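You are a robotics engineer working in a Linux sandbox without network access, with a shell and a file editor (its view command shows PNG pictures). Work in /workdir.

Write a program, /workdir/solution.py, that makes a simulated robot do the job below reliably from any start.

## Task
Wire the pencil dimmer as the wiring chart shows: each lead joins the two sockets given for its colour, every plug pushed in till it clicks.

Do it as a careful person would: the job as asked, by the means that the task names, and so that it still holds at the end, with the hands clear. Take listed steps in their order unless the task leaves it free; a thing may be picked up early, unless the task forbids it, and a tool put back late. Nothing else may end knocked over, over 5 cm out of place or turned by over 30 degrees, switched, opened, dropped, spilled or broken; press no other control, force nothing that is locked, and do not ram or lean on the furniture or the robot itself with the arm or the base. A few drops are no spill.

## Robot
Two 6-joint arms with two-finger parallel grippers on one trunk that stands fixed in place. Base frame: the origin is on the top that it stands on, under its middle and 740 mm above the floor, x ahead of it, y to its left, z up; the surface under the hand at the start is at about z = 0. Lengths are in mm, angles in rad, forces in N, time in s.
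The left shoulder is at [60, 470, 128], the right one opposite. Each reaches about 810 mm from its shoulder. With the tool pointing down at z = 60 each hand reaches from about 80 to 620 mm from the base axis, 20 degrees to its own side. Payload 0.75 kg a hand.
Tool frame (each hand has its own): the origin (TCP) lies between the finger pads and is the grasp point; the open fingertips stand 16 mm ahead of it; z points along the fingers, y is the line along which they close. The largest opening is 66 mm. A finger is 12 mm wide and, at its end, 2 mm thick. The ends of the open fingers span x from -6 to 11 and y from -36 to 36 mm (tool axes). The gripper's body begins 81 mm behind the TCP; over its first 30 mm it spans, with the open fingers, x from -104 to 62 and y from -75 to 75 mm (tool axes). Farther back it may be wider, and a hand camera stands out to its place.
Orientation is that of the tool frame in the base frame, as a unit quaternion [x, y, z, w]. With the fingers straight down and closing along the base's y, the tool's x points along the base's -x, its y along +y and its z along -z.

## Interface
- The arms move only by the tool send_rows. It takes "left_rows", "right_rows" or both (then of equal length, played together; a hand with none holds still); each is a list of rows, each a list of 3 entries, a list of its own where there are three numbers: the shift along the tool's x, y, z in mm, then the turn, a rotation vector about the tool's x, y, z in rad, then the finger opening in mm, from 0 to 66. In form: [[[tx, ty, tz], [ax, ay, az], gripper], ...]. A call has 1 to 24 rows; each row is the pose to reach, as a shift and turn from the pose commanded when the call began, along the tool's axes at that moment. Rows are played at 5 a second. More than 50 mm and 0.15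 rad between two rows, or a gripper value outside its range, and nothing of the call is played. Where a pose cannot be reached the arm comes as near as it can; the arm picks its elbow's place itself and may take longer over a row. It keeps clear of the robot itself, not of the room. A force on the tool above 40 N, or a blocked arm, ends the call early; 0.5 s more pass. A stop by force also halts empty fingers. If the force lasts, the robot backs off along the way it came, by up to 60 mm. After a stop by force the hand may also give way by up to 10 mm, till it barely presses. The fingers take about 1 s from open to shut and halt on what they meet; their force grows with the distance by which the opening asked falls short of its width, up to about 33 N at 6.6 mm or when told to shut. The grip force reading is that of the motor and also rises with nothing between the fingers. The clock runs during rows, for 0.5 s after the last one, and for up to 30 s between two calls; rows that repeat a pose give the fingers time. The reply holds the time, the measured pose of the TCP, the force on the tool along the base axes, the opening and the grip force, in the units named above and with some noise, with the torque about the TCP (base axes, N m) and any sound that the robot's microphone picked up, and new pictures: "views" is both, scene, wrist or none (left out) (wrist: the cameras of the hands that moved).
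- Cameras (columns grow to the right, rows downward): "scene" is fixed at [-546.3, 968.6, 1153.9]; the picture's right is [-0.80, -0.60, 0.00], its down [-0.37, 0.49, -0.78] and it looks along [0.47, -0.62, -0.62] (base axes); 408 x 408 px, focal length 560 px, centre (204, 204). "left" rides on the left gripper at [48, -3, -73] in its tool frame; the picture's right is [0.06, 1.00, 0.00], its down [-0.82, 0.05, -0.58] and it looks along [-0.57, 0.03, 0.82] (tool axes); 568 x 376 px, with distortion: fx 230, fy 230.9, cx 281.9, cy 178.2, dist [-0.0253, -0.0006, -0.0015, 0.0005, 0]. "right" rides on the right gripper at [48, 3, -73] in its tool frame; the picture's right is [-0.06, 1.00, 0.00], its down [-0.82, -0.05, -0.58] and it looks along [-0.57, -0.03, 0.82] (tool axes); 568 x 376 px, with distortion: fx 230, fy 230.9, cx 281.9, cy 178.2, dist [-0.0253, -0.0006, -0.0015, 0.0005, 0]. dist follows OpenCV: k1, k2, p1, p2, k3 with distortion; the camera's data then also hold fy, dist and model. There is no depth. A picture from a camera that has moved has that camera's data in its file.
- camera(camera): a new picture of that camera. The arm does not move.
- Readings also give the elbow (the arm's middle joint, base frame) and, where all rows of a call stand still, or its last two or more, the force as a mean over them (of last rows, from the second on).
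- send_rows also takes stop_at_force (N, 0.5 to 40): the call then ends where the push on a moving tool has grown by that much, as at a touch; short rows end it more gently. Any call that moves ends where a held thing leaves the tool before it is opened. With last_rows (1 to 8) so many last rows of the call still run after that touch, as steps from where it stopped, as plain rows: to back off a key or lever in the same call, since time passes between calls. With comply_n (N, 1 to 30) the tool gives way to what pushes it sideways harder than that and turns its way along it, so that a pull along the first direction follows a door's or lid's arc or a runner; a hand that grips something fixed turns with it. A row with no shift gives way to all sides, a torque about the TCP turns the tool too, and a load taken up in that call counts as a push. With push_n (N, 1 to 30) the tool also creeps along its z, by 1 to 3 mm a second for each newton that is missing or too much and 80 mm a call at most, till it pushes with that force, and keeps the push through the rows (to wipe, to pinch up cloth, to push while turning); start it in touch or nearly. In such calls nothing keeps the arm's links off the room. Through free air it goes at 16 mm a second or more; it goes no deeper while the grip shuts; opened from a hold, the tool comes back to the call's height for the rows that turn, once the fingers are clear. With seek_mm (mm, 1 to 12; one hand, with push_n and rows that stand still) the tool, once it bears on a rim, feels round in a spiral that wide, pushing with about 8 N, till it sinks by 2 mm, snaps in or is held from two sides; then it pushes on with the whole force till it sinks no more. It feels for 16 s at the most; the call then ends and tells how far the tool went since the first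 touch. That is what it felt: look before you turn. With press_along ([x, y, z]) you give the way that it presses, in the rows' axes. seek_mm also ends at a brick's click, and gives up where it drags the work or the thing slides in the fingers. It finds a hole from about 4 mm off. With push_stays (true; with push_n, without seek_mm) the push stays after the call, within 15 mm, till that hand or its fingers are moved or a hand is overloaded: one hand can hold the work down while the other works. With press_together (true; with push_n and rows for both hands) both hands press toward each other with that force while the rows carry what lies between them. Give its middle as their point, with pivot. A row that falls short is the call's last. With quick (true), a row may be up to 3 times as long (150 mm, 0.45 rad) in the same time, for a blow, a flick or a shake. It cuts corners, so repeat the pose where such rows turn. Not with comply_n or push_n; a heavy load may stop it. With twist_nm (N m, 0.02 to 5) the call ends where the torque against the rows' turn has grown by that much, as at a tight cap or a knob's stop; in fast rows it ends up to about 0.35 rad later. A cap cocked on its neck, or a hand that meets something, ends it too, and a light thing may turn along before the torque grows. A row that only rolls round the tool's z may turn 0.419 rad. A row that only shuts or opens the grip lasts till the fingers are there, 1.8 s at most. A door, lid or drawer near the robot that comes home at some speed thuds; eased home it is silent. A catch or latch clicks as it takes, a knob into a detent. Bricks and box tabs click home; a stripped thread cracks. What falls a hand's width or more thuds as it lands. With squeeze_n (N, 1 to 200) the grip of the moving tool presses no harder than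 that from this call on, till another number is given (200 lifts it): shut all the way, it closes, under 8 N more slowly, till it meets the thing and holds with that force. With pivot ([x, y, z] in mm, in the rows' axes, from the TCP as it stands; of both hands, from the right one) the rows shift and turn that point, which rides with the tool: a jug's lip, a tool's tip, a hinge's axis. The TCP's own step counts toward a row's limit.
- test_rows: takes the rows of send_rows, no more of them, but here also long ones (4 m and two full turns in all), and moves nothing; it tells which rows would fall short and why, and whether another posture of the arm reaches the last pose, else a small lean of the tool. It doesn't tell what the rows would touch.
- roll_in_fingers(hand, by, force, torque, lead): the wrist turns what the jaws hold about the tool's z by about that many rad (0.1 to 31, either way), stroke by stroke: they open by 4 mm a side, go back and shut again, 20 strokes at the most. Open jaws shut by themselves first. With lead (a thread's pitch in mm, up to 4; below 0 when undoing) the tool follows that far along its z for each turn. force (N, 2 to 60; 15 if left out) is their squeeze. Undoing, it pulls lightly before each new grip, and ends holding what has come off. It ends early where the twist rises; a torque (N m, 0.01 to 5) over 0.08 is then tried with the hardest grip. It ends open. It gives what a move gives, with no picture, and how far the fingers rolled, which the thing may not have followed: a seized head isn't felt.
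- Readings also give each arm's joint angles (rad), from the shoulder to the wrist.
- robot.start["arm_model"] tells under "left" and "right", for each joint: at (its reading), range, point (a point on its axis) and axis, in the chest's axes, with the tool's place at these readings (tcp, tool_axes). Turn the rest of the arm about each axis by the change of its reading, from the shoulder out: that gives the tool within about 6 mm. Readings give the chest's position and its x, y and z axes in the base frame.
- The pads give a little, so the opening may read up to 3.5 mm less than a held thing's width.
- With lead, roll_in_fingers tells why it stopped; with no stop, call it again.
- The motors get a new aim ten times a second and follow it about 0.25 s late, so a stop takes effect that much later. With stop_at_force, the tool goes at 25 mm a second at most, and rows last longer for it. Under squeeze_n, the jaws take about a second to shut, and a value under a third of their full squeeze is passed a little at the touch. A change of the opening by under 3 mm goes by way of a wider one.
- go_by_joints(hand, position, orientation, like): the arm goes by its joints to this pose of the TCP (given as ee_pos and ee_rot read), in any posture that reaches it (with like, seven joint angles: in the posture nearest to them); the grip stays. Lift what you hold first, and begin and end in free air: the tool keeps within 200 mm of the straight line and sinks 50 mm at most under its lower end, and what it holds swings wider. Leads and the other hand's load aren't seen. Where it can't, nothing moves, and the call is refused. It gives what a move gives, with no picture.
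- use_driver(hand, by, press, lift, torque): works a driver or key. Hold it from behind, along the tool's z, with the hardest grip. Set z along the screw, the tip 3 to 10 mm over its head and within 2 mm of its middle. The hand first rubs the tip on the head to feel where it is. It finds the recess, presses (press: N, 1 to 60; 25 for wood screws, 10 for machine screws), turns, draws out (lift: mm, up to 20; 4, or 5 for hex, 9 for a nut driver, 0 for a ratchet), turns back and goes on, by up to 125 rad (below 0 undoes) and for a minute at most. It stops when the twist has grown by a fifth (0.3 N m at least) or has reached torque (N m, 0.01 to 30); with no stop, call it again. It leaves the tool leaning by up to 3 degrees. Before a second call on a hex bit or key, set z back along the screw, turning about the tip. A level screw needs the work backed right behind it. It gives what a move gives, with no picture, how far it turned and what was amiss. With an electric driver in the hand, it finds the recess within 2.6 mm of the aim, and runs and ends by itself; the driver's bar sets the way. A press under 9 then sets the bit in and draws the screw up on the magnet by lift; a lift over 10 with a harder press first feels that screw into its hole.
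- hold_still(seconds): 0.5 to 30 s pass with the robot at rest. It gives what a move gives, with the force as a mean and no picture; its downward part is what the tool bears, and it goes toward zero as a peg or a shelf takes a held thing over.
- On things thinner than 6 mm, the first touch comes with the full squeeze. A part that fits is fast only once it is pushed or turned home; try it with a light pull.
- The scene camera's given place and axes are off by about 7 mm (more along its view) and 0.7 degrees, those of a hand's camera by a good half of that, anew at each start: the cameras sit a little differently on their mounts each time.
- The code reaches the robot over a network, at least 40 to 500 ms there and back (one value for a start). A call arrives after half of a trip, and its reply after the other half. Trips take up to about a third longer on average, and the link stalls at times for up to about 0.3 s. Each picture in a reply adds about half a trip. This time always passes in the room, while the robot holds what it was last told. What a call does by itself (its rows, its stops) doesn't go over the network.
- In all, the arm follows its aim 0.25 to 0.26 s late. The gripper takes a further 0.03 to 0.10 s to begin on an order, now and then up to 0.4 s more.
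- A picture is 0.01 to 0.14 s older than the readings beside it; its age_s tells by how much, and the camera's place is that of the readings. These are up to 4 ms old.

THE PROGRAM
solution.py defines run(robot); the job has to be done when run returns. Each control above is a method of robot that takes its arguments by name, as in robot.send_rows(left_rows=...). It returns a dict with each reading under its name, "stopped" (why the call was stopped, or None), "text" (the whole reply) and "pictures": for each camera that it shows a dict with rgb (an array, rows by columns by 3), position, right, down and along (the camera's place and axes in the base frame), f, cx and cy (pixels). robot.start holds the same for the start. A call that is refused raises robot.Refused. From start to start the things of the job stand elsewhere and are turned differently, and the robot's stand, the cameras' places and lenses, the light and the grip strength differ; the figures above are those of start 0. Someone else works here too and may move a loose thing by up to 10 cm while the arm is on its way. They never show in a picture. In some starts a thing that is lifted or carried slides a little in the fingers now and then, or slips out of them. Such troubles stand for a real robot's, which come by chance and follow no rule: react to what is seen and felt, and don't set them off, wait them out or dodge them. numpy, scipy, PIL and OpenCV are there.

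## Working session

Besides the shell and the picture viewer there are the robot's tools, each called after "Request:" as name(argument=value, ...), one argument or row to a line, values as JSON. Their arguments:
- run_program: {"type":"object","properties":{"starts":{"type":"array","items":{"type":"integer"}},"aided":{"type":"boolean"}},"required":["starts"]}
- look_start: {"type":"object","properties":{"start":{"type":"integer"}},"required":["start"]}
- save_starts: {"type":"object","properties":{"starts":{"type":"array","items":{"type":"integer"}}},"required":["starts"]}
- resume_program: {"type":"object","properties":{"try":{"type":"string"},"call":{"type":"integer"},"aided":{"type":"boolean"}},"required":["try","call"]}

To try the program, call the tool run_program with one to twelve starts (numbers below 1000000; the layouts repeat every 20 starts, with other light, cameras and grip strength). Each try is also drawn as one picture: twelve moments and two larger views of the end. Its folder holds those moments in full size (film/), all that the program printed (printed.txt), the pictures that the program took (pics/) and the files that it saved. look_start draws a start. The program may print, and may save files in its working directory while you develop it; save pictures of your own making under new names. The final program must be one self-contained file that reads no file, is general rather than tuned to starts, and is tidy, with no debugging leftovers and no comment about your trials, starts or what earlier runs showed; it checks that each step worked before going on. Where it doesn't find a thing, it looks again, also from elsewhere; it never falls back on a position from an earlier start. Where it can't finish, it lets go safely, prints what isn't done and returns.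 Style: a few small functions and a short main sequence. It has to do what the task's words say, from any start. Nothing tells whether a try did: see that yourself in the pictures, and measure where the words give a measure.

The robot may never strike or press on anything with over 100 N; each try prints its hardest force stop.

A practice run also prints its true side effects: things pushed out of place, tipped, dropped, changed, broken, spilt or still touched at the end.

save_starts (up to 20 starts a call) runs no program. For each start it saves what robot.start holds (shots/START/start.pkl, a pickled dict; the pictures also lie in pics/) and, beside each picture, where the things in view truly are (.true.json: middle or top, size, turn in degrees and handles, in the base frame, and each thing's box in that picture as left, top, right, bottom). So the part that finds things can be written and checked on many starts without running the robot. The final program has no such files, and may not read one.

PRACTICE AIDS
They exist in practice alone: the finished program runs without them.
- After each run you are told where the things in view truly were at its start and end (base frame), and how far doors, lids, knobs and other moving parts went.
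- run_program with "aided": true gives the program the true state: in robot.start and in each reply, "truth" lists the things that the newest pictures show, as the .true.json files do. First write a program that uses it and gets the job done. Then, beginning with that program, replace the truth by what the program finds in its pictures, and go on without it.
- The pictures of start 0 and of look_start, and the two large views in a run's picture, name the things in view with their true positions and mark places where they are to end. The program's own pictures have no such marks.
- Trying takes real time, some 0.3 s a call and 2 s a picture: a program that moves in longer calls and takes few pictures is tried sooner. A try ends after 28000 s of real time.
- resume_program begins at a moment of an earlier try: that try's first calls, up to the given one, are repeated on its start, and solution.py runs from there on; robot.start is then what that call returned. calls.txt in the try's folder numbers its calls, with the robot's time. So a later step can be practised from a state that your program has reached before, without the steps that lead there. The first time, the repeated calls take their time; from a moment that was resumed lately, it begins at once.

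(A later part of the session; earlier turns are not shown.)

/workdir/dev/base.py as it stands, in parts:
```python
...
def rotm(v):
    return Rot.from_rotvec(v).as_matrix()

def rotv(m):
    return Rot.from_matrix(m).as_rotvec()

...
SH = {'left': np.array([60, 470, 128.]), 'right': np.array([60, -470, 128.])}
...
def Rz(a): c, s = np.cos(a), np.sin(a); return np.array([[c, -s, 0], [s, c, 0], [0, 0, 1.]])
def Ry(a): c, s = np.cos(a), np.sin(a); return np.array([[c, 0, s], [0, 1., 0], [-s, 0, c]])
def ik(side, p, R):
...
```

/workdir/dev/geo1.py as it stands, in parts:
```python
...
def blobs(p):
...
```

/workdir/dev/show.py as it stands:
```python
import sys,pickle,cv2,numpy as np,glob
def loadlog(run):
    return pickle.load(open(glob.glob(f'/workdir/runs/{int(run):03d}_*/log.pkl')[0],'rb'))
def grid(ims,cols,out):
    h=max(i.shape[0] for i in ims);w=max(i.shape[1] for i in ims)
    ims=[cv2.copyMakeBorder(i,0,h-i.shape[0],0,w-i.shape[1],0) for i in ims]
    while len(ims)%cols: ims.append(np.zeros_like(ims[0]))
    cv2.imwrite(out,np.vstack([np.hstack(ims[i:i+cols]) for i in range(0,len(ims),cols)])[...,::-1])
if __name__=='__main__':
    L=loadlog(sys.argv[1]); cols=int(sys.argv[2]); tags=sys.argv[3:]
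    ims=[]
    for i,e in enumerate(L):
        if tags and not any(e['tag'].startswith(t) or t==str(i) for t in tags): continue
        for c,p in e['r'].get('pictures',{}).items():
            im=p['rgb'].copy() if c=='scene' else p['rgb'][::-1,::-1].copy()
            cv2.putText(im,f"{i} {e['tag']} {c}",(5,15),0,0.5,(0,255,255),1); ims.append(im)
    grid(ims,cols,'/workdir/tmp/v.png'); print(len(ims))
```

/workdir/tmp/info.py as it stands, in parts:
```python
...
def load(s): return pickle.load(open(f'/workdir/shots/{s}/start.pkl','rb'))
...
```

```bash
cd /workdir && cat > dev/cal1.py <<'E'
import sys; sys.path.insert(0,'dev')
from show import *
from base import *
import itertools
from scipy.optimize import least_squares
exec(open('dev/geo1.py').read().split('def socks')[0].split('L=loadlog(3)')[1])
G=np.array([[x,y,0] for x in (32,-32) for y in (150,90,30,-30,-90,-150)],float)
def panel_truth(truth):
    t={t['name']:np.array(t['corners']) for t in truth if 'lead' in t['name']}
    A=np.array([t['red patch lead'][1:3].mean(0),t['green patch lead'][1:3].mean(0),t['orange patch lead'][1:3].mean(0)]).mean(0)
    B=np.array([t[c+' patch lead'][[0,3]].mean(0) for c in('yellow','blue','black')]).mean(0)
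    return (A+B)[:2]/2,np.arctan2(*(A-B)[1::-1])-np.pi/2
out={}
for st,(c,yaw) in {0:((335,-95),0),3:((332,-97.3),-0.0162),17:((335,-95),0)}.items():
    L=pickle.load(open(f'runs/004_start{st}/log.pkl','rb'))
    S=G@Rz(yaw).T+[*c,36]
    for side in('left','right'):
        rec=[]
        for i,e in enumerate(L):
            p=e['r'].get('pictures',{}).get(side)
            if p is None: continue
            b=blobs(p)
            if len(b)<5: continue
            Rc=np.array([p['right'],p['down'],p['along']]).T
            n=cv2.undistortPoints(b[:,None,:2].copy(),K(p),p['dist'])[:,0]
            rays=np.c_[n,np.ones(len(n))]; rays/=np.linalg.norm(rays,axis=1)[:,None]; rays=rays@Rc.T
            D=S-p['position']; D/=np.linalg.norm(D,axis=1)[:,None]
            cand=[(a,k) for a in range(len(b)) for k in range(12) if rays[a]@D[k]>np.cos(0.2)]
            best=None
            for (a,k),(a2,k2) in itertools.combinations(cand,2):
                if a==a2 or k==k2 or abs(np.arccos(rays[a]@rays[a2])/np.arccos(D[k]@D[k2])-1)>.1: continue
                r=Rot.align_vectors(D[[k,k2]],rays[[a,a2]])[0]
                if r.magnitude()>.22: continue
                d=np.linalg.norm(r.apply(rays)[None]-D[:,None],axis=2)
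                sc=np.exp(-(d.min(1)/.04)**2).sum()-3*r.magnitude()
                if best is None or sc>best[0]: best=(sc,d)
            if best is None: continue
            d=best[1]; ok=d.min(1)<.04
            if ok.sum()<6 or ok[:6].sum()<2 or ok[6:].sum()<2: continue
            uv=b[d.argmin(1)[ok],:2]
            f=lambda v:(cv2.projectPoints(S[ok],v[:3],v[3:],K(p),p['dist'])[0][:,0]-uv).ravel()
            s=least_squares(f,np.r_[rotv(Rc.T),-Rc.T@p['position']],loss='soft_l1',f_scale=.3)
            if np.median(abs(s.fun))>.3: continue
            R2=rotm(s.x[:3]).T; c2=-R2@s.x[3:]
            rec.append(dict(i=i,S=S[ok],uv=uv,pic={k:v for k,v in p.items() if k!='rgb'},R=R2,c=c2,R0=Rc,c0=p['position'],r={k:v for k,v in e['r'].items() if k.startswith(side)}))
        out[st,side]=rec
        E=np.array([np.r_[r['c']-r['c0'],np.degrees(rotv(r['R']@r['R0'].T))] for r in rec])
        print(st,side,len(rec),np.median(E,0),E.std(0))
pickle.dump(out,open('tmp/cal.pkl','wb'))
E
python3 dev/cal1.py
cat > dev/cal2.py <<'E'
import sys; sys.path.insert(0,'dev')
from base import *
from scipy.optimize import least_squares
D=pickle.load(open('tmp/cal.pkl','rb'))
def K(p): return np.array([[p['f'],0,p['cx']],[0,p['fy'],p['cy']],[0,0,1]])
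def fk(side,q,dl=np.zeros(3)):
    R0=Rz(q[0]);R1=R0@Ry(q[1]);e=SH[side]+R1@[59.55,0,300+dl[0]];R2=R1@Ry(q[2]);w=e+R2@[0,0,300+dl[1]]
    R3=R2@Rz(q[3]);R4=R3@Ry(q[4]);R=R4@Rz(q[5])
    return w+R[:,2]*(199.8+dl[2]),R,[SH[side],SH[side],e,w,w,w],[R0[:,2],R0[:,1],R0[:,1],R2[:,2],R3[:,1],R[:,2]]
def grav(side,q):
    p,R,P,A=fk(side,q)
    ms=[(1,.8,P[1]*.33+P[2]*.67),(2,.9,(P[2]+P[3])/2),(5,.7,p+R@[-15,0,-105])]
    return np.array([sum(m*9.81e-3*np.cross(c-P[j],[0,0,-1])@A[j] for k,m,c in ms if k>=j) for j in range(6)])
for (st,side),rec in D.items():
    sg=np.array([-1,1,1,-1,1,-1]) if side=='left' else np.ones(6)
    for r in rec:
        r['q']=np.delete(r['r'][side+'_joint angles'],2)*sg
        p=np.array(r['r'][side+'_ee_pos']);R=Rot.from_quat(r['r'][side+'_ee_rot']).as_matrix()
        r['q']=ik(side,p,R) if abs(ik(side,p,R)-r['q']).max()<.05 else r['q']
        r['mc']=R.T@(r['c0']-p);r['mR']=R.T@r['R0'];r['g']=grav(side,r['q'])
        _,_,P,A=fk(side,r['q']);F=np.array(r['r'][side+'_force']);T=np.array(r['r'][side+'_wrist_torque'])
        r['tau']=np.array([(np.cross(p-P[j],F)/1000+T)@A[j] for j in range(6)])
    mc=np.mean([r['mc'] for r in rec],0);mR=Rot.from_matrix([r['mR'] for r in rec]).mean().as_matrix()
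    def cam(x,r):
        q=r['q']+x[:6]+x[12:18]*r['g']+x[27:33]*r['tau']+x[33:39]*np.tanh(r['g']/.05)
        p,R,_,_=fk(side,q,x[24:27]);B=rotm(x[21:24]);p=B@(p-SH[side])+SH[side]+x[18:21];R=B@R
        return p+R@(mc+x[6:9]),R@rotm(x[9:12])@mR
    base=[.05]*6+[4]*3+[.008]*3
    for name,pr in dict(off=base+[1e-7]*27,grav=base+[.02]*6+[1e-7]*21,all=base+[.02]*6+[3]*3+[.01]*3+[2]*3+[1e-7]*12,tau=base+[.02]*6+[1e-7]*9+[.02]*6+[1e-7]*6,back=base+[.02]*6+[1e-7]*15+[.02]*6).items():
        pr=np.array(pr)
        def res(y):
            o=[y*.3]
            for r in rec:
                c,R=cam(y*pr,r)
                o.append((cv2.projectPoints((r['S']-c)@R,np.zeros(3),np.zeros(3),K(r['pic']),r['pic']['dist'])[0][:,0]-r['uv']).ravel())
            return np.concatenate(o)
        s=least_squares(res,np.zeros(39),loss='soft_l1',f_scale=.5);x=s.x*pr
        E=np.array([np.r_[r['c']-cam(x,r)[0],np.degrees(rotv(r['R']@cam(x,r)[1].T))] for r in rec])
        print(st,side,name,'px %.2f'%np.median(abs(s.fun[39:])),np.median(abs(E),0))
        if name in('grav',): print('     ',np.degrees(x[:6]),x[6:9],np.degrees(x[9:12]),x[12:18]*1000)
        if name in('tau',): print('     ',x[27:33]*1000)
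E
python3 dev/cal2.py
```

```text
0 left 10 [-2.81 -1.19 -4.08 -0.03 -0.44  1.41] [1.14 1.24 1.16 0.39 0.4  0.14]
0 right 11 [-5.81  1.83  5.94  1.64 -0.85 -3.55] [4.46 4.27 2.32 1.15 1.18 0.44]
3 left 5 [ -5.44  -7.52 -13.23   3.2   -4.22  -0.76] [2.2  1.02 1.92 0.49 0.28 0.22]
3 right 11 [-3.04  2.31 -2.81  2.95 -0.28  2.81] [2.71 2.97 7.29 1.29 1.44 0.65]
17 left 12 [-5.47 -3.62 -3.13 -2.09 -1.19 -0.76] [2.83 1.6  2.41 0.62 0.64 0.47]
17 right 12 [ 3.35 -4.61 -1.42  2.72  3.17 -3.7 ] [2.97 1.96 3.24 0.4  0.61 0.69]
0 left off px 0.18 [1.23 0.27 0.21 0.06 0.36 0.06]
0 left grav px 0.13 [0.59 0.24 0.39 0.09 0.17 0.04]
      [-0.33 -0.81  1.31  0.28 -1.07 -1.39] [-2.16  1.57  3.69] [ 0.18  0.2  -0.05] [ 0.    0.7  -3.72 16.86  9.39 -6.1 ]
0 left all px 0.11 [0.3  0.16 0.25 0.07 0.12 0.05]
0 left tau px 0.09 [0.72 0.23 0.42 0.07 0.25 0.03]
      [ 0.18  0.   -0.02  0.7   0.03 24.47]
0 left back px 0.11 [0.49 0.18 0.44 0.08 0.18 0.04]
0 right off px 0.43 [0.56 0.66 0.7  0.14 0.25 0.05]
0 right grav px 0.33 [0.6  0.49 0.39 0.1  0.19 0.05]
      [ 0.76 -1.1   1.59 -0.37 -1.46  4.56] [-1.24  2.82 -4.11] [-0.03 -0.22  0.06] [ 0.    1.07 -6.16 24.55  6.8  -4.77]
0 right all px 0.22 [0.19 0.32 0.19 0.08 0.11 0.04]
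0 right tau px 0.21 [0.82 0.43 0.43 0.1  0.21 0.07]
      [-0.45  0.39 -0.24 -8.09  0.51  9.36]
0 right back px 0.27 [0.48 0.73 0.23 0.08 0.12 0.05]
3 left off px 0.17 [1.07 0.25 0.24 0.04 0.33 0.02]
3 left grav px 0.12 [0.87 0.22 0.13 0.05 0.26 0.03]
      [-1.86 -0.7  -2.77  4.59 -1.82 -1.01] [-3.03 -1.09  4.79] [-0.64 -0.17 -0.01] [  0.     1.    17.17   9.92 -10.34 -20.11]
3 left all px 0.05 [0.13 0.15 0.06 0.02 0.04 0.02]
3 left tau px 0.07 [0.81 0.3  0.28 0.08 0.21 0.04]
      [  0.1   -0.11  -0.04   2.27  -0.19 -11.15]
3 left back px 0.06 [0.23 0.39 0.2  0.11 0.05 0.01]
3 right off px 0.63 [2.07 1.93 2.08 0.68 0.62 0.19]
3 right grav px 0.60 [1.02 0.89 0.64 0.33 0.46 0.11]
      [ 0.31 -2.25  1.5   1.72 -2.33 -2.87] [1.89 1.19 6.71] [-0.69  0.22 -0.07] [-0.    2.19 -1.43 36.58  2.89 25.63]
3 right all px 0.32 [0.58 0.28 0.33 0.18 0.24 0.12]
3 right tau px 0.35 [0.49 0.89 0.46 0.24 0.37 0.14]
      [ 0.72  1.25 -0.3  -5.44  0.84 55.78]
3 right back px 0.44 [0.5  1.45 0.54 0.35 0.25 0.12]
17 left off px 0.32 [0.6  0.73 0.73 0.21 0.18 0.07]
17 left grav px 0.27 [1.2  0.5  0.33 0.13 0.42 0.08]
      [-0.1  -2.64 -0.17 -0.87 -2.31  1.91] [ 2.66 -1.05  9.47] [-0.16  0.09  0.06] [ 0.    2.47 10.17 18.97  5.48 16.6 ]
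17 left all px 0.23 [0.82 0.26 0.39 0.08 0.21 0.05]
17 left tau px 0.31 [1.14 0.43 0.44 0.09 0.33 0.08]
      [ -0.29   0.51   0.14  -2.14  -0.03 -16.37]
17 left back px 0.26 [1.16 0.5  0.33 0.12 0.39 0.06]Traceback (most recent call last):
  File "/workdir/dev/cal2.py", line 19, in <module>
    r['q']=ik(side,p,R) if abs(ik(side,p,R)-r['q']).max()<.05 else r['q']
                               ~~~~~~~~~~~~^~~~~~~
TypeError: unsupported operand type(s) for -: 'NoneType' and 'float'
```

```bash
cd /workdir && cat > dev/fin1.py <<'E'
import sys; sys.path.insert(0,'dev')
from show import *
ims=[]
for st in (0,17):
    L=pickle.load(open(f'runs/004_start{st}/log.pkl','rb'))
    for side in ('right',):
        P=[e['r']['pictures'][side]['rgb'] for e in L if e['tag']=='cal' and side in e['r']['pictures']]
        mx=np.max(P[:6],0)
        f22=[e['r']['pictures'][side]['rgb'] for e in L if e['tag']=='f22' and side in e['r']['pictures']][0]
        for im in (mx,f22):
            c=im[::-1,::-1][170:290,180:400]
            c=(255*(c/255.)**.6).astype(np.uint8)
            ims.append(cv2.resize(c,None,fx=3,fy=3,interpolation=cv2.INTER_CUBIC))
grid(ims,2,'tmp/v.png')
E
python3 dev/fin1.py
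```

```text
(no output)
```

View /workdir/tmp/v.png

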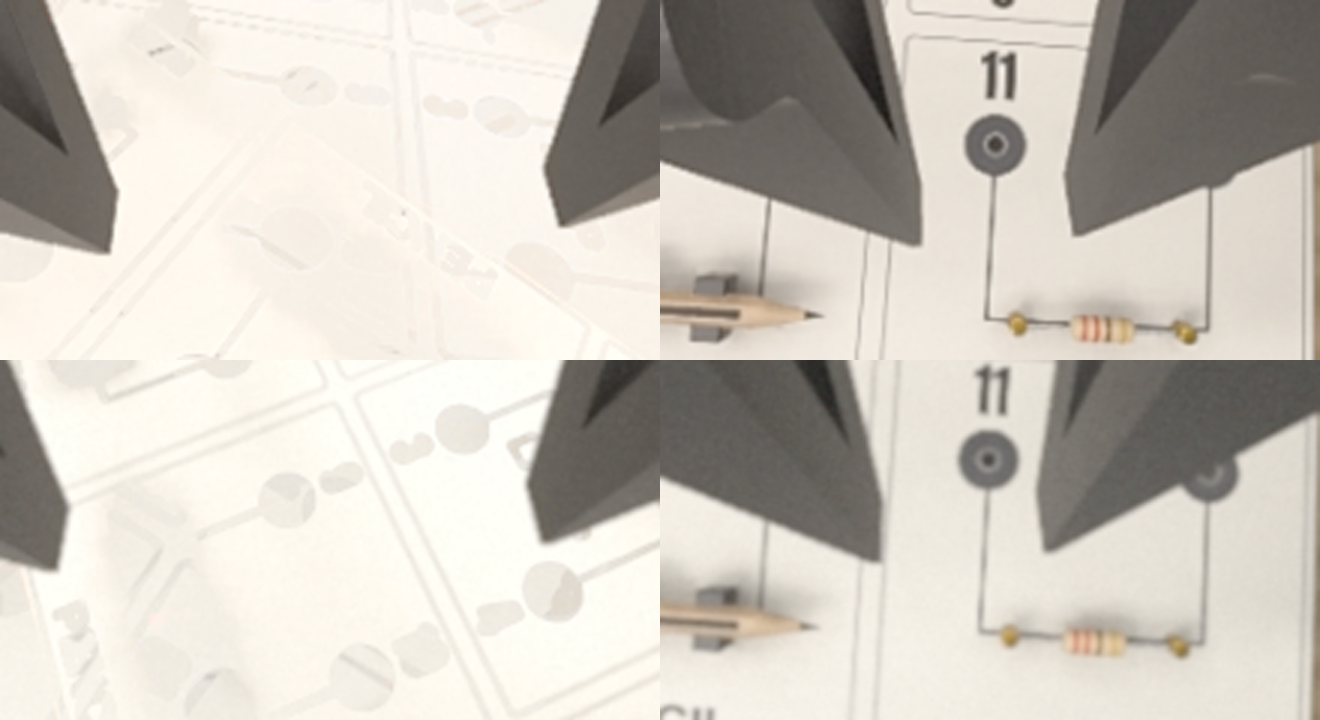

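```bash
cd /workdir && cat > dev/fin2.py <<'E'
import sys; sys.path.insert(0,'dev')
from show import *
from base import *
def K(p): return np.array([[p['f'],0,p['cx']],[0,p['fy'],p['cy']],[0,0,1]])
def corners(pics):
    g=np.max([cv2.GaussianBlur(p.astype(np.float32).mean(2),(0,0),.6) for p in pics],0)
    x0,y0=150,80
    g=cv2.resize(g[y0:230,x0:420],None,fx=4,fy=4,interpolation=cv2.INTER_LINEAR)
    lo,hi=np.percentile(g,[25,80])
    cs=sorted(cv2.findContours((g<(lo+hi)/2).astype(np.uint8),cv2.RETR_EXTERNAL,cv2.CHAIN_APPROX_NONE)[0],key=cv2.contourArea)[-2:]
    cs=sorted([(c[:,0]+.5)/4-.5+[x0,y0] for c in cs],key=lambda c:c[:,0].mean())
    out=[]
    for c,s in zip(cs,(1,-1)):
        c=np.roll(c,-np.argmax(c@[s,-1]),0)[::-s]
        d=np.linalg.norm(c-c[0],axis=1);k=np.arange(len(c))
        def line(m):
            v=cv2.fitLine(c[m].astype(np.float32),cv2.DIST_HUBER,0,.01,.01).ravel()
            return np.cross([v[2],v[3],1],[v[0],v[1],0])
        a,b,e=line((k<250)&(d>26)&(d<48)),line((k<250)&(d>3)&(d<15)),line((k>len(c)-250)&(d>6)&(d<30))
        for u in(np.cross(a,b),np.cross(b,e)): out.append(u[:2]/u[2])
    return np.array(out)
off={(0,'left'):[-2.16,1.57,3.69],(0,'right'):[-1.24,2.82,-4.11],(3,'left'):[-3.03,-1.09,4.79],(3,'right'):[1.89,1.19,6.71],(17,'left'):[2.66,-1.05,9.47],(17,'right'):[0,0,0]}
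for st in (0,3,17):
    L=pickle.load(open(f'runs/004_start{st}/log.pkl','rb'))
    for side in ('left','right'):
        E=[e['r'] for e in L if e['tag']=='cal' and side in e['r']['pictures']]
        uv=corners([r['pictures'][side]['rgb'] for r in E[:8]])
        r=E[0];p=r['pictures'][side];R=Rot.from_quat(r[side+'_ee_rot']).as_matrix()
        mR=R.T@np.array([p['right'],p['down'],p['along']]).T;mc=R.T@(p['position']-r[side+'_ee_pos'])
        ray=np.c_[cv2.undistortPoints(uv[:,None].copy(),K(p),p['dist'])[:,0],np.ones(4)]@mR.T;ray/=ray[:,2:]
        w=r[side+'_grip_width']
        dz=w/(ray[2:,1]-ray[:2,1])
        print(st,side,w,dz,mc,np.degrees(rotv(mR)),((mc+off[st,side])+ray*dz.mean()).ravel())
E
python3 dev/fin2.py
```

```text
Traceback (most recent call last):
  File "/workdir/dev/fin2.py", line 27, in <module>
    uv=corners([r['pictures'][side]['rgb'] for r in E[:8]])
  File "/workdir/dev/fin2.py", line 19, in corners
    a,b,e=line((k<250)&(d>26)&(d<48)),line((k<250)&(d>3)&(d<15)),line((k>len(c)-250)&(d>6)&(d<30))
          ~~~~^^^^^^^^^^^^^^^^^^^^^^^
  File "/workdir/dev/fin2.py", line 17, in line
    v=cv2.fitLine(c[m].astype(np.float32),cv2.DIST_HUBER,0,.01,.01).ravel()
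      ~~~~~~~~~~~^^^^^^^^^^^^^^^^^^^^^^^^^^^^^^^^^^^^^^^^^^^^^^^^^^
cv2.error: OpenCV(4.12.0) /io/opencv/modules/imgproc/src/linefit.cpp:50: error: (-215:Assertion failed) count > 0 in function 'fitLine2D_wods'
```

```bash
cd /workdir && python3 - <<'E'
s=open('dev/fin2.py').read()
s=s.replace("        c=np.roll(c,-np.argmax(c@[s,-1]),0)[::-s]\n","        c=np.roll(c,-np.argmax(c@[s,-1]),0);c=np.r_[c[:250],c[-250:]]\n")
s=s.replace("k=np.arange(len(c))","k=(c-c[0])@[s,1]>0")
s=s.replace("(k<250)&","k&").replace("(k>len(c)-250)&","~k&")
open('dev/fin2.py','w').write(s)
E
python3 dev/fin2.py
```

```text
Traceback (most recent call last):
  File "/workdir/dev/fin2.py", line 27, in <module>
    uv=corners([r['pictures'][side]['rgb'] for r in E[:8]])
  File "/workdir/dev/fin2.py", line 19, in corners
    a,b,e=line(k&(d>26)&(d<48)),line(k&(d>3)&(d<15)),line(~k&(d>6)&(d<30))
          ~~~~^^^^^^^^^^^^^^^^^
  File "/workdir/dev/fin2.py", line 17, in line
    v=cv2.fitLine(c[m].astype(np.float32),cv2.DIST_HUBER,0,.01,.01).ravel()
      ~~~~~~~~~~~^^^^^^^^^^^^^^^^^^^^^^^^^^^^^^^^^^^^^^^^^^^^^^^^^^
cv2.error: OpenCV(4.12.0) /io/opencv/modules/imgproc/src/linefit.cpp:50: error: (-215:Assertion failed) count > 0 in function 'fitLine2D_wods'
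```

```bash
cd /workdir && sed -i 's/lo,hi=np.percentile(g,\[25,80\])/lo,hi=np.percentile(g,[10,70])/' dev/fin2.py; python3 dev/fin2.py
```

```text
0 left 65.5 [88.11 87.94] [ 47.35  -2.85 -73.48] [-28.02 -26.32  83.63] [ -2.46 -31.87  18.24   7.91 -32.02  18.24  -2.18  33.57  18.24   8.02  33.54  18.24]
0 right 65.5 [95.14 94.82] [ 47.18   1.92 -73.16] [-26.91 -28.58  90.08] [ -2.41 -33.33  17.71   7.4  -33.4   17.71  -2.07  32.06  17.71   7.62  32.22  17.71]
3 left 65.7 [86.4  86.38] [ 47.07  -3.46 -73.41] [-28.17 -26.39  83.65] [ -2.58 -34.5   17.77   7.78 -34.49  17.77  -2.6   31.19  17.77   7.62  31.21  17.77]
3 right 65.7 [84.42 84.72] [ 47.77   1.71 -73.27] [-26.83 -28.59  90.17] [ -3.19 -35.84  18.01   6.85 -35.78  18.01  -3.05  29.98  18.01   7.56  29.81  18.01]
17 left 65.3 [81.91 81.82] [ 48.79  -3.14 -72.49] [-28.24 -26.54  83.7 ] [ -1.75 -33.16  18.84   8.52 -33.28  18.84  -2.06  32.1   18.84   8.36  32.05  18.84]
17 right 65.9 [85.37 85.41] [ 49.02   3.66 -72.9 ] [-26.92 -28.67  90.23] [ -2.14 -30.05  12.49   8.21 -29.89  12.49  -1.9   35.87  12.49   8.29  36.    12.49]
```

```bash
cd /workdir && cat > dev/lib.py <<'E'
import itertools
import pickle
import cv2
import numpy as np
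from scipy.spatial.transform import Rotation

np.set_printoptions(precision=2, suppress=True, linewidth=200)
LOG = []
NOTES = []
def note(*a):
    NOTES.append(' '.join(str(x) for x in a))
def save():
    pickle.dump(LOG, open('log.pkl', 'wb'))
    open('notes.txt', 'w').write('\n'.join(NOTES) + '\n')

SHOULDER = {'left': np.array([60., 470., 128.]), 'right': np.array([60., -470., 128.])}
UPPER_ARM, FOREARM, WRIST_TO_TCP = np.array([59.55, 0., 300.]), 300., 199.8
LIMITS = np.array([[-3.054, 3.054], [-1.815, 1.221], [0.3, 3.106], [-3.054, 3.054], [0., 2.199], [-3.054, 3.054]])
SOCKETS = np.array([[x, y, 0.] for x in (32, -32) for y in (150, 90, 30, -30, -90, -150)])
UP = np.array([0., 0., 1.])

def unit(v): return v / np.linalg.norm(v, axis=-1, keepdims=True)
def rotm(v): return cv2.Rodrigues(np.asarray(v, float))[0]
def rotv(m): return Rotation.from_matrix(m).as_rotvec()
def rot_y(a): return rotm([0, a, 0])
def rot_z(a): return rotm([0, 0, a])

def leaning(az, tilt):
    return rot_z(np.radians(az)) @ rot_y(np.pi - np.radians(tilt))

def chain(side, q):
    waist = rot_z(q[0])
    elbow = SHOULDER[side] + waist @ rot_y(q[1]) @ UPPER_ARM
    fore = waist @ rot_y(q[1] + q[2]) @ rot_z(q[3])
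    wrist = elbow + FOREARM * fore[:, 2]
    tool = fore @ rot_y(q[4]) @ rot_z(q[5])
    return elbow, wrist, tool, np.array([UP, waist[:, 1], waist[:, 1], fore[:, 2], fore[:, 1], tool[:, 2]])

def forward(side, q):
    _, wrist, tool, _ = chain(side, q)
    return wrist + WRIST_TO_TCP * tool[:, 2], tool

def weight_torques(side, q):
    elbow, wrist, tool, axes = chain(side, q)
    pivots = np.array([SHOULDER[side], SHOULDER[side], elbow, wrist, wrist, wrist])
    return 0.007 * np.sum(np.cross(UP, wrist + tool @ [-15, 0, 95] - pivots) * axes, axis=1)

def inverse(side, p, R):
    w = p - WRIST_TO_TCP * R[:, 2] - SHOULDER[side]
    upper, crank = np.linalg.norm(UPPER_ARM), np.arctan2(UPPER_ARM[0], UPPER_ARM[2])
    bend = np.arccos(np.clip((w @ w - upper ** 2 - FOREARM ** 2) / (2 * upper * FOREARM), -1, 1))
    q0 = np.arctan2(w[1], w[0])
    q1 = np.arctan2(np.hypot(*w[:2]), w[2]) - np.arctan2(FOREARM * np.sin(bend), upper + FOREARM * np.cos(bend)) - crank
    q2 = bend + crank
    m = (rot_z(q0) @ rot_y(q1 + q2)).T @ R
    return np.array([q0, q1, q2, np.arctan2(m[1, 2], m[0, 2]), np.arccos(np.clip(m[2, 2], -1, 1)), np.arctan2(m[2, 1], -m[2, 0])])

def slack(q):
    return min((q - LIMITS[:, 0]).min(), (LIMITS[:, 1] - q).min())

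class View:
    def __init__(s, pic, place, axes):
        s.rgb, s.place, s.axes = pic['rgb'], place, axes
        s.K = np.array([[pic['f'], 0, pic['cx']], [0, pic.get('fy', pic['f']), pic['cy']], [0, 0, 1.]])
        s.dist = np.array(pic.get('dist', np.zeros(5)), float)
    def pixels(s, points):
        points = np.asarray(points, float)
        c = (points - s.place) @ s.axes
        x, y = (np.clip(c[..., i] / np.maximum(c[..., 2], 1e-3), -2, 2) for i in (0, 1))
        k1, k2, p1, p2, k3 = s.dist
        r = x * x + y * y
        g = 1 + r * (k1 + r * (k2 + r * k3))
        u = x * g + 2 * p1 * x * y + p2 * (r + 2 * x * x)
        v = y * g + p1 * (r + 2 * y * y) + 2 * p2 * x * y
        return np.stack([u * s.K[0, 0] + s.K[0, 2], v * s.K[1, 1] + s.K[1, 2]], -1)
    def rays(s, uv):
        n = cv2.undistortPoints(np.array(uv, float).reshape(-1, 1, 2), s.K, s.dist)[:, 0]
        return unit(np.c_[n, np.ones(len(n))]) @ s.axes.T
    def on_plane(s, uv, z):
        r = s.rays(uv)
        return s.place + r * (z - s.place[2]) / np.minimum(r[:, 2:], -1e-3)
    def sample(s, points):
        return cv2.remap(s.rgb, s.pixels(points).astype(np.float32), None, cv2.INTER_LINEAR)

def find_discs(view):
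    g = view.rgb[..., 1].astype(np.float32)
    paper = cv2.morphologyEx(cv2.GaussianBlur(g, (0, 0), 1), cv2.MORPH_CLOSE, np.ones((55, 55)))
    dark = (cv2.resize(g / (paper + 1), None, fx=2, fy=2) < 0.66).astype(np.uint8)
    for c in cv2.findContours(dark, cv2.RETR_LIST, cv2.CHAIN_APPROX_NONE)[0]:
        if cv2.contourArea(c) < 700:
            cv2.drawContours(dark, [c], -1, 1, -1)
    dark = cv2.morphologyEx(dark, cv2.MORPH_OPEN, cv2.getStructuringElement(cv2.MORPH_ELLIPSE, (9, 9)))
    out = []
    for c in cv2.findContours(dark, cv2.RETR_LIST, cv2.CHAIN_APPROX_NONE)[0]:
        if not 100 < cv2.contourArea(c) < 12000: continue
        rim = view.on_plane((c[:, 0] + .5) / 2 - .5, 0)[:, :2].astype(np.float32)
        mid, (a, b), _ = cv2.fitEllipse(rim)
        if 12 < a and b < 23 and a > .7 * b and abs(cv2.contourArea(rim) / (np.pi * a * b / 4) - 1) < .025:
            uv = view.pixels([*mid, 0])
            col = view.sample(np.array([[[mid[0] + dx, mid[1] + dy, 0] for dx in (-4, 4) for dy in (-4, 4)]]))[0].mean(0)
            out.append([*uv, col[0] > 1.5 * col[1]])
    return np.array(out).reshape(-1, 3)

def fingertip_corners(pics):
    g = np.max([cv2.GaussianBlur(p.astype(np.float32).mean(2), (0, 0), .6) for p in pics], 0)
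    x0, y0 = 130, 70
    g = cv2.resize(g[y0:230, x0:440], None, fx=4, fy=4)
    lo, hi = np.percentile(g, [8, 70])
    cs = sorted(cv2.findContours((g < (lo + hi) / 2).astype(np.uint8), cv2.RETR_EXTERNAL, cv2.CHAIN_APPROX_NONE)[0], key=cv2.contourArea)[-2:]
    cs = sorted([(c[:, 0] + .5) / 4 - .5 + [x0, y0] for c in cs], key=lambda c: c[:, 0].mean())
    out = []
    for c, s in zip(cs, (1, -1)):
        c = np.roll(c, -np.argmax(c @ [s, -1]), 0); c = np.r_[c[:250], c[-250:]]
        d = np.linalg.norm(c - c[0], axis=1); k = (c - c[0]) @ [s, 1] > 0
        def line(m):
            v = cv2.fitLine(c[m].astype(np.float32), cv2.DIST_HUBER, 0, .01, .01).ravel()
            return np.cross([v[2], v[3], 1], [v[0], v[1], 0])
        a, b, e = line(k & (d > 26) & (d < 48)), line(k & (d > 3) & (d < 15)), line(~k & (d > 6) & (d < 30))
        out += [u[:2] / u[2] for u in (np.cross(a, b), np.cross(b, e))]
    return np.array(out)

# calibration: joint zero 0:6, sag 6:12, play 12:18, camera shift 18:21, camera turn 21:24, panel place 24:27, panel turn 27:30
SPREAD = np.r_[[.03] * 3, [.05] * 3, 1e-6, .004, .008, [.02] * 3, [.0015] * 3, [.005] * 3, [4] * 3, [.007] * 3, 60, 60, 2, .006, .006, .1]

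class Arm:
    def __init__(s, robot, side):
        s.robot, s.side = robot, side
        s.sign = 1 if side == 'left' else -1
        s.take(robot.start)
        s.aim = s.q.copy()
        s.grip = 66.
        s.cal = np.zeros(30); s.cal[24:27] = [335, -95, 36]
        s.cov = np.diag(SPREAD ** 2)
        pic = robot.start['pictures'].get(side) or robot.camera(camera=side)['pictures'][side]
        p, R = forward(side, s.q)
        s.mount = R.T @ (pic['position'] - p)
        s.mount_axes = R.T @ np.array([pic['right'], pic['down'], pic['along']]).T
        s.tips = np.array([2.75, 0, 16]) - s.mount
    def take(s, r):
        s.r = r
        s.q = inverse(s.side, np.array(r[s.side + '_ee_pos']), Rotation.from_quat(r[s.side + '_ee_rot']).as_matrix())
        s.F = np.array(r.get(s.side + '_mean force', r[s.side + '_force']))
        s.width = r[s.side + '_grip_width']
    def offsets(s, q, cal):
        return cal[:6] + cal[6:12] * weight_torques(s.side, q) + cal[12:18]
    def eye(s, q, cal):
        p, R = forward(s.side, q + s.offsets(q, cal))
        back = rotm(cal[27:30]).T
        return back @ (p + R @ (s.mount + cal[18:21]) - cal[24:27]), back @ R
    def hand(s, q=None):
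        p, R = s.eye(s.q if q is None else q, s.cal)
        return p + R @ s.tips, R
    def joints(s, p, R):
        turn = rotm(s.cal[27:30])
        q = inverse(s.side, turn @ (p - R @ (s.tips + s.mount + s.cal[18:21])) + s.cal[24:27], turn @ R)
        return q - s.offsets(q - s.cal[:6], s.cal)
    def view(s, pic, cal=None):
        cal = s.cal if cal is None else cal
        p, R = s.eye(s.q, cal)
        return View(pic, p, R @ rotm(cal[21:24]) @ s.mount_axes)
    def log(s, tag, r):
        LOG.append(dict(tag=tag, side=s.side, r=r, state={k: np.copy(v) for k, v in s.__dict__.items() if k not in ('robot', 'r', 'side')}))
    def play(s, path, tag='', **kw):
        p0, R0 = forward(s.side, s.aim)
        poses = [forward(s.side, q) for q in path]
        rows = [[(R0.T @ (p - p0)).tolist(), rotv(R0.T @ R).tolist(), float(s.grip)] for p, R in poses]
        r = s.robot.send_rows(**{s.side + '_rows': rows}, **kw)
        s.take(r)
        extra = [l for l in r['text'].split('\n') if not l.startswith(('time_s', 'left_', 'right_', 'chest', 'left joints', 'right joints', 'stops so far'))]
        s.aim = s.q.copy() if r['stopped'] or 'out of reach' in r['text'] else np.array(path[-1])
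        note(len(LOG), tag, s.side[0], r['time_s'], 'hand', s.hand()[0], 'lag', np.round((s.aim - s.q) * 1000), 'F', s.F, 'w', s.width, *extra)
        s.log(tag, r)
        return r
    def swing(s, q, tag='', hold=0, **kw):
        if slack(q) < 0.01: note('LIMIT', q); raise RuntimeError(f'limit {q}')
        for n in range(1, 100):
            path = np.linspace(s.aim, q, n + 1)
            poses = [forward(s.side, x) for x in path]
            if all(np.linalg.norm(a[0] - b[0]) < 40 and np.linalg.norm(rotv(a[1].T @ b[1])) < .125 for a, b in zip(poses, poses[1:])): break
        path = list(path[1:]) + [q] * hold
        while len(path) > 14:
            s.play(path[:12], tag); path = path[12:]
        return s.play(path, tag, **kw)
    def go(s, p, R, tag='', **kw):
        return s.swing(s.joints(np.array(p, float), R), tag, **kw)
    def settle(s, p, R, tag='', tol=0.6, n=8):
        q = s.joints(np.array(p, float), R)
        for _ in range(n):
            if np.linalg.norm(s.hand()[0] - p) < tol: break
            s.swing(s.aim + (q - s.q), tag)
    def look(s, tag='', first=False):
        r = s.robot.camera(camera=s.side)
        pic = r['pictures'][s.side]
        s.align(pic, first)
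        s.log(tag, r)
        return s.view(pic)
    def align(s, pic, first=False):
        view = s.view(pic)
        discs = find_discs(view)
        if len(discs) == 0: return
        at = view.on_plane(discs[:, :2], 0) @ [1, 1j, 0]
        grid = SOCKETS @ [1, 1j, 0]
        red = np.isin(np.arange(12), (0, 5))
        wrong = 99 * (red[:, None] != discs[None, :, 2])
        best = (0, np.abs(grid[:, None] - at) + wrong)
        best = (np.exp(-(best[1].min(1) / 8) ** 2).sum(), best[1])
        for a, b in itertools.combinations(range(len(at)), 2):
            for i, j in itertools.permutations(range(12), 2):
                k = (grid[i] - grid[j]) / (at[a] - at[b])
                if abs(abs(k) - 1) > .15 or abs(np.angle(k)) > .3 or abs(grid[i] - at[a]) > (150 if first else 28): continue
                d = np.abs(grid[:, None] - ((at - at[a]) * k + grid[i])) + wrong
                sc = np.exp(-(d.min(1) / 8) ** 2).sum() - 1.5
                if sc > best[0]: best = (sc, d)
        ok = best[1].min(1) < 10
        if not ok.any(): return
        uv = discs[best[1].argmin(1)[ok], :2]
        s.cal[12:18] *= .7; s.cov[12:18] *= .7; s.cov[:, 12:18] *= .7
        s.cov[12:18, 12:18] += np.diag(.5 * SPREAD[12:18] ** 2)
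        before = s.hand()
        f = lambda c: (s.view(pic, c).pixels(SOCKETS[ok]) - uv).ravel()
        cal = s.cal.copy(); e0 = f(cal)
        for it in range(5):
            e = f(cal)
            J = np.array([(f(cal + d) - e) for d in np.diag(SPREAD * 1e-3)]).T / (SPREAD * 1e-3)
            var = .25 ** 2 + (np.repeat((e.reshape(-1, 2) ** 2).sum(1), 2) if it > 1 else 1 + 0 * e)
            gain = s.cov @ J.T @ np.linalg.inv(J @ s.cov @ J.T + np.diag(var))
            cal = s.cal + gain @ (J @ (cal - s.cal) - e)
        s.cal, s.cov = cal, s.cov - gain @ J @ s.cov
        s.cov = (s.cov + s.cov.T) / 2
        note('  align', s.side, len(discs), np.where(ok)[0] + 1, 'px %.2f -> %.2f' % (abs(e0).mean(), abs(f(cal)).mean()), 'moved', s.hand()[0] - before[0], np.degrees(rotv(s.hand()[1] @ before[1].T)))
    def find_tips(s, views):
        uv = fingertip_corners([v.rgb for v in views])
        v = views[-1]
        ray = v.rays(uv) @ v.axes @ (rotm(s.cal[21:24]) @ s.mount_axes).T
        ray /= ray[:, 2:]
        s.tips = ray.mean(0) * s.width / (ray[2:, 1] - ray[:2, 1]).mean()
        note('tips', s.tips, s.tips + s.mount + s.cal[18:21])
    def park(s):
        s.swing(inverse(s.side, np.array([300, s.sign * 330, 220.]), leaning(0, 0)), 'park')
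    def calibrate(s):
        views = []
        g = s.sign
        for k, (p, az, tl) in enumerate((([-20, 100, 150], 0, -5), ([-20, 100, 110], 70, 0), ([-90, 100, 90], 10, 30), ([0, 150, 90], -20, -25), ([0, 190, 90], -80, -40))):
            s.go(np.array(p) * [1, g, 1], leaning(-g * az, tl), 'cal', hold=1)
            views.append(s.look('cal', first=k == 0))
        s.find_tips(views)
    def to_panel(s, p):
        return np.array(p) - [335, -95, 36]
E
cat > dev/e3.py <<'E'
def run(robot):
    L, R = Arm(robot, 'left'), Arm(robot, 'right')
    try:
        for A in (L, R): A.align(robot.start['pictures'][A.side], True)
        R.park(); L.calibrate(); L.park(); R.calibrate()
        R.go([-32, -150, 80], leaning(20, 48), 'post')
        for d in [1] * 8 + [-1] * 14 + [1] * 12:
            R.swing(R.aim + d * 0.004 * np.array([1, 1, -1, 1, 1, 1]), 'hyst')
        R.go([-21, -241, 70], leaning(0, 0), 'up')
        Rp = leaning(-90, -42)
        R.grip = 30
        plug = np.array([-21, -243.0, -18])
        tgt = plug + Rp[:, 2] * 2.0
        R.go(tgt + [0, 0, 50], Rp, 'hover', hold=1); R.look('hover')
        R.settle(tgt + [0, 0, 12], Rp, 'near'); R.look('near')
        R.settle(tgt, Rp, 'down'); R.look('down')
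        L.go([-90, -20, 90], leaning(-75, 40), 'obs'); L.look('obs0')
        R.grip = 0; R.play([R.aim], 'shut'); R.look('shut')
        R.go(tgt + [0, 0, 70], Rp, 'lift', hold=1); R.look('lift'); L.look('obs1')
        R.go([-32, -200, 80], leaning(-30, 0), 'turn', hold=1); R.look('turn'); L.look('obs2')
        L.go([-20, -10, 70], leaning(-85, 30), 'obs')
        R.go([-32, -150, 50], leaning(0, 48), 'over', hold=1); R.look('over'); L.look('obs3')
        R.play([R.aim], 'scene', views='scene')
    finally:
        save()
E
cat dev/lib.py dev/e3.py > solution.py; python3 - <<'E'
import sys; sys.path.insert(0,'/workdir/dev')
from lib import *
import time
class Rb: pass
for st in range(20):
    r=Rb(); r.start=pickle.load(open(f'/workdir/shots/{st}/start.pkl','rb'))
    o=[]
    for side in('left','right'):
        A=Arm(r,side); A.align(r.start['pictures'][side],True); g=A.sign
        o+=[NOTES[-1].split('moved')[0][8:],A.cal[24:26], round(min(slack(A.joints(np.array(p) * [1, g, 1], leaning(-g * az, tl))) for (p, az, tl) in (([-20, 100, 150], 0, -5), ([-20, 100, 110], 70, 0), ([-90, 100, 90], 10, 30), ([0, 150, 90], -20, -25), ([0, 190, 90], -80, -40))),2)]
    if st<8: print(st,*o)
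E
```

```text
0 left 9 [ 1  2  3  4  5  7  8  9 10] px 4.11 -> 0.03  [336.04 -95.71] -0.1 right 12 [ 1  2  3  4  5  6  7  8  9 10 11 12] px 8.63 -> 0.04  [ 338.8  -101.67] 0.58
1 left 8 [ 1  2  3  4  7  8  9 10] px 8.46 -> 0.03  [ 322.56 -101.37] 0.01 right 12 [ 1  2  3  4  5  6  7  8  9 10 11 12] px 5.87 -> 0.03  [319.86 -86.94] 0.63
2 left 8 [1 2 3 4 5 7 8 9] px 12.53 -> 0.06  [329.23 -96.98] -0.02 right 12 [ 1  2  3  4  5  6  7  8  9 10 11 12] px 4.64 -> 0.04  [333.23 -97.13] 0.61
3 left 7 [1 2 3 4 7 8 9] px 20.27 -> 0.06  [344.1  -87.18] 0.02 right 12 [ 1  2  3  4  5  6  7  8  9 10 11 12] px 17.31 -> 0.03  [342.2  -94.65] 0.58
4 left 8 [ 1  2  3  4  7  8  9 10] px 11.26 -> 0.02  [350.72 -86.84] -0.11 right 12 [ 1  2  3  4  5  6  7  8  9 10 11 12] px 7.65 -> 0.04  [ 342.27 -104.31] 0.6
5 left 12 [ 1  2  3  4  5  6  7  8  9 10 11 12] px 41.49 -> 0.04  [327.85 -54.48] 0.45 right 12 [ 1  2  3  4  5  6  7  8  9 10 11 12] px 28.86 -> 0.03  [328.19 -43.94] 0.62
6 left 5 [1 2 3 4 5] px 29.98 -> 0.02  [ 330.99 -151.84] -0.11 right 12 [ 1  2  3  4  5  6  7  8  9 10 11 12] px 18.49 -> 0.04  [ 329.59 -133.4 ] 0.58
7 left 9 [ 1  2  3  4  5  7  8  9 10] px 5.49 -> 0.03  [ 328.38 -105.19] -0.1 right 8 [ 1  2  3  4  5  6  7 12] px 10.60 -> 0.11  [324.68 -91.57] 0.64
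```

Request:
run_program(
  starts=[0],
  aided=true,
)

```text
start 0: the program crashed; ended at 2 s after 1 calls; force stops 0; side effects: none; picture: runs/005_start0/film.png
truly, at the start (base frame, mm): red patch lead middle [237.0, 240.0, 15.0]; red banana plug middle [216.0, 146.0, 18.0], turned 178.0 degrees; red banana plug middle [258.0, 146.0, 18.0], turned 178.0 degrees; yellow patch lead middle [237.0, -430.0, 15.0]; yellow banana plug middle [216.0, -336.0, 18.0], turned 178.0 degrees; yellow banana plug middle [258.0, -336.0, 18.0], turned 178.0 degrees; green patch lead middle [335.0, 240.0, 15.0]; green banana plug middle [314.0, 146.0, 18.0], turned 178.0 degrees; green banana plug middle [356.0, 146.0, 18.0], turned 178.0 degrees; blue patch lead middle [335.0, -430.0, 15.0]; blue banana plug middle [314.0, -336.0, 18.0], turned 178.0 degrees; blue banana plug middle [356.0, -336.0, 18.0], turned 178.0 degrees; orange patch lead middle [433.0, 240.0, 15.0]; orange banana plug middle [412.0, 146.0, 18.0], turned 178.0 degrees; orange banana plug middle [454.0, 146.0, 18.0], turned 178.0 degrees; black patch lead middle [433.0, -430.0, 15.0]
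truly, at the end (base frame, mm): red patch lead middle [237.0, 240.0, 15.0]; red banana plug middle [216.0, 146.0, 18.0], turned 178.0 degrees; red banana plug middle [258.0, 146.0, 18.0], turned 178.0 degrees; yellow patch lead middle [237.0, -430.0, 15.0]; yellow banana plug middle [216.0, -336.0, 18.0], turned 178.0 degrees; yellow banana plug middle [258.0, -336.0, 18.0], turned 178.0 degrees; green patch lead middle [335.0, 240.0, 15.0]; green banana plug middle [314.0, 146.0, 18.0], turned 178.0 degrees; green banana plug middle [356.0, 146.0, 18.0], turned 178.0 degrees; blue patch lead middle [335.0, -430.0, 15.0]; blue banana plug middle [314.0, -336.0, 18.0], turned 178.0 degrees; blue banana plug middle [356.0, -336.0, 18.0], turned 178.0 degrees; orange patch lead middle [433.0, 240.0, 15.0]; orange banana plug middle [412.0, 146.0, 18.0], turned 178.0 degrees; orange banana plug middle [454.0, 146.0, 18.0], turned 178.0 degrees; black patch lead middle [433.0, -430.0, 15.0]
Traceback (most recent call last):
  File "solution.py", line 253, in run
    R.park(); L.calibrate(); L.park(); R.calibrate()
              ~~~~~~~~~~~^^
  File "solution.py", line 244, in calibrate
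    s.go(np.array(p) * [1, g, 1], leaning(-g * az, tl), 'cal', hold=1)
    ~~~~^^^^^^^^^^^^^^^^^^^^^^^^^^^^^^^^^^^^^^^^^^^^^^^^^^^^^^^^^^^^^^
  File "solution.py", line 185, in go
    return s.swing(s.joints(np.array(p, float), R), tag, **kw)
           ~~~~~~~^^^^^^^^^^^^^^^^^^^^^^^^^^^^^^^^^^^^^^^^^^^^
  File "solution.py", line 175, in swing
    if slack(q) < 0.01: note('LIMIT', q); raise RuntimeError(f'limit {q}')
                                          ^^^^^^^^^^^^^^^^^^^^^^^^^^^^^^^^
RuntimeError: limit [-1.03  0.9   0.2  -0.09  2.1  -1.05]
```

```bash
cd /workdir && python3 - <<'E'
s=open('dev/lib.py').read()
s=s.replace("""            s.go(np.array(p) * [1, g, 1], leaning(-g * az, tl), 'cal', hold=1)
""","""            p, R = np.array(p) * [1., g, 1], leaning(-g * az, tl)
            while slack(s.joints(p, R)) < .25: p += [-3, g * 10, 0]
            s.go(p, R, 'cal', hold=1)
""")
open('dev/lib.py','w').write(s)
E
cat dev/lib.py dev/e3.py > solution.py
```

```text
(no output)
```

Request:
run_program(
  starts=[0],
  aided=true,
)

```text
start 0: the program ran to its end; ended at 107 s after 91 calls; force stops 0; side effects: blue patch a is still touched; picture: runs/006_start0/film.png
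truly, at the start (base frame, mm): red patch lead middle [237.0, 240.0, 15.0]; red banana plug middle [216.0, 146.0, 18.0], turned 178.0 degrees; red banana plug middle [258.0, 146.0, 18.0], turned 178.0 degrees; yellow patch lead middle [237.0, -430.0, 15.0]; yellow banana plug middle [216.0, -336.0, 18.0], turned 178.0 degrees; yellow banana plug middle [258.0, -336.0, 18.0], turned 178.0 degrees; green patch lead middle [335.0, 240.0, 15.0]; green banana plug middle [314.0, 146.0, 18.0], turned 178.0 degrees; green banana plug middle [356.0, 146.0, 18.0], turned 178.0 degrees; blue patch lead middle [335.0, -430.0, 15.0]; blue banana plug middle [314.0, -336.0, 18.0], turned 178.0 degrees; blue banana plug middle [356.0, -336.0, 18.0], turned 178.0 degrees; orange patch lead middle [433.0, 240.0, 15.0]; orange banana plug middle [412.0, 146.0, 18.0], turned 178.0 degrees; orange banana plug middle [454.0, 146.0, 18.0], turned 178.0 degrees; black patch lead middle [433.0, -430.0, 15.0]
truly, at the end (base frame, mm): red patch lead middle [237.0, 240.0, 15.0]; red banana plug middle [216.0, 146.0, 18.0], turned 180.0 degrees; red banana plug middle [258.0, 146.0, 18.0], turned 180.0 degrees; yellow patch lead middle [237.0, -430.0, 15.0]; yellow banana plug middle [216.0, -337.0, 18.0], turned 177.0 degrees; yellow banana plug middle [258.0, -337.0, 18.0], turned 177.0 degrees; green patch lead middle [335.0, 240.0, 15.0]; blue patch lead middle [369.0, -231.0, 117.0]; blue banana plug middle [303.0, -243.0, 87.0], turned 0.0 degrees; blue banana plug middle [365.0, -295.0, 27.0], turned -29.0 degrees; orange patch lead middle [433.0, 240.0, 15.0]; orange banana plug middle [412.0, 146.0, 18.0], turned 179.0 degrees; orange banana plug middle [454.0, 146.0, 18.0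], turned 179.0 degrees; black patch lead middle [433.0, -430.0, 15.0]; black banana plug middle [412.0, -337.0, 18.0], turned 178.0 degrees; black banana plug middle [454.0, -337.0, 18.0], turned 178.0 degrees
```

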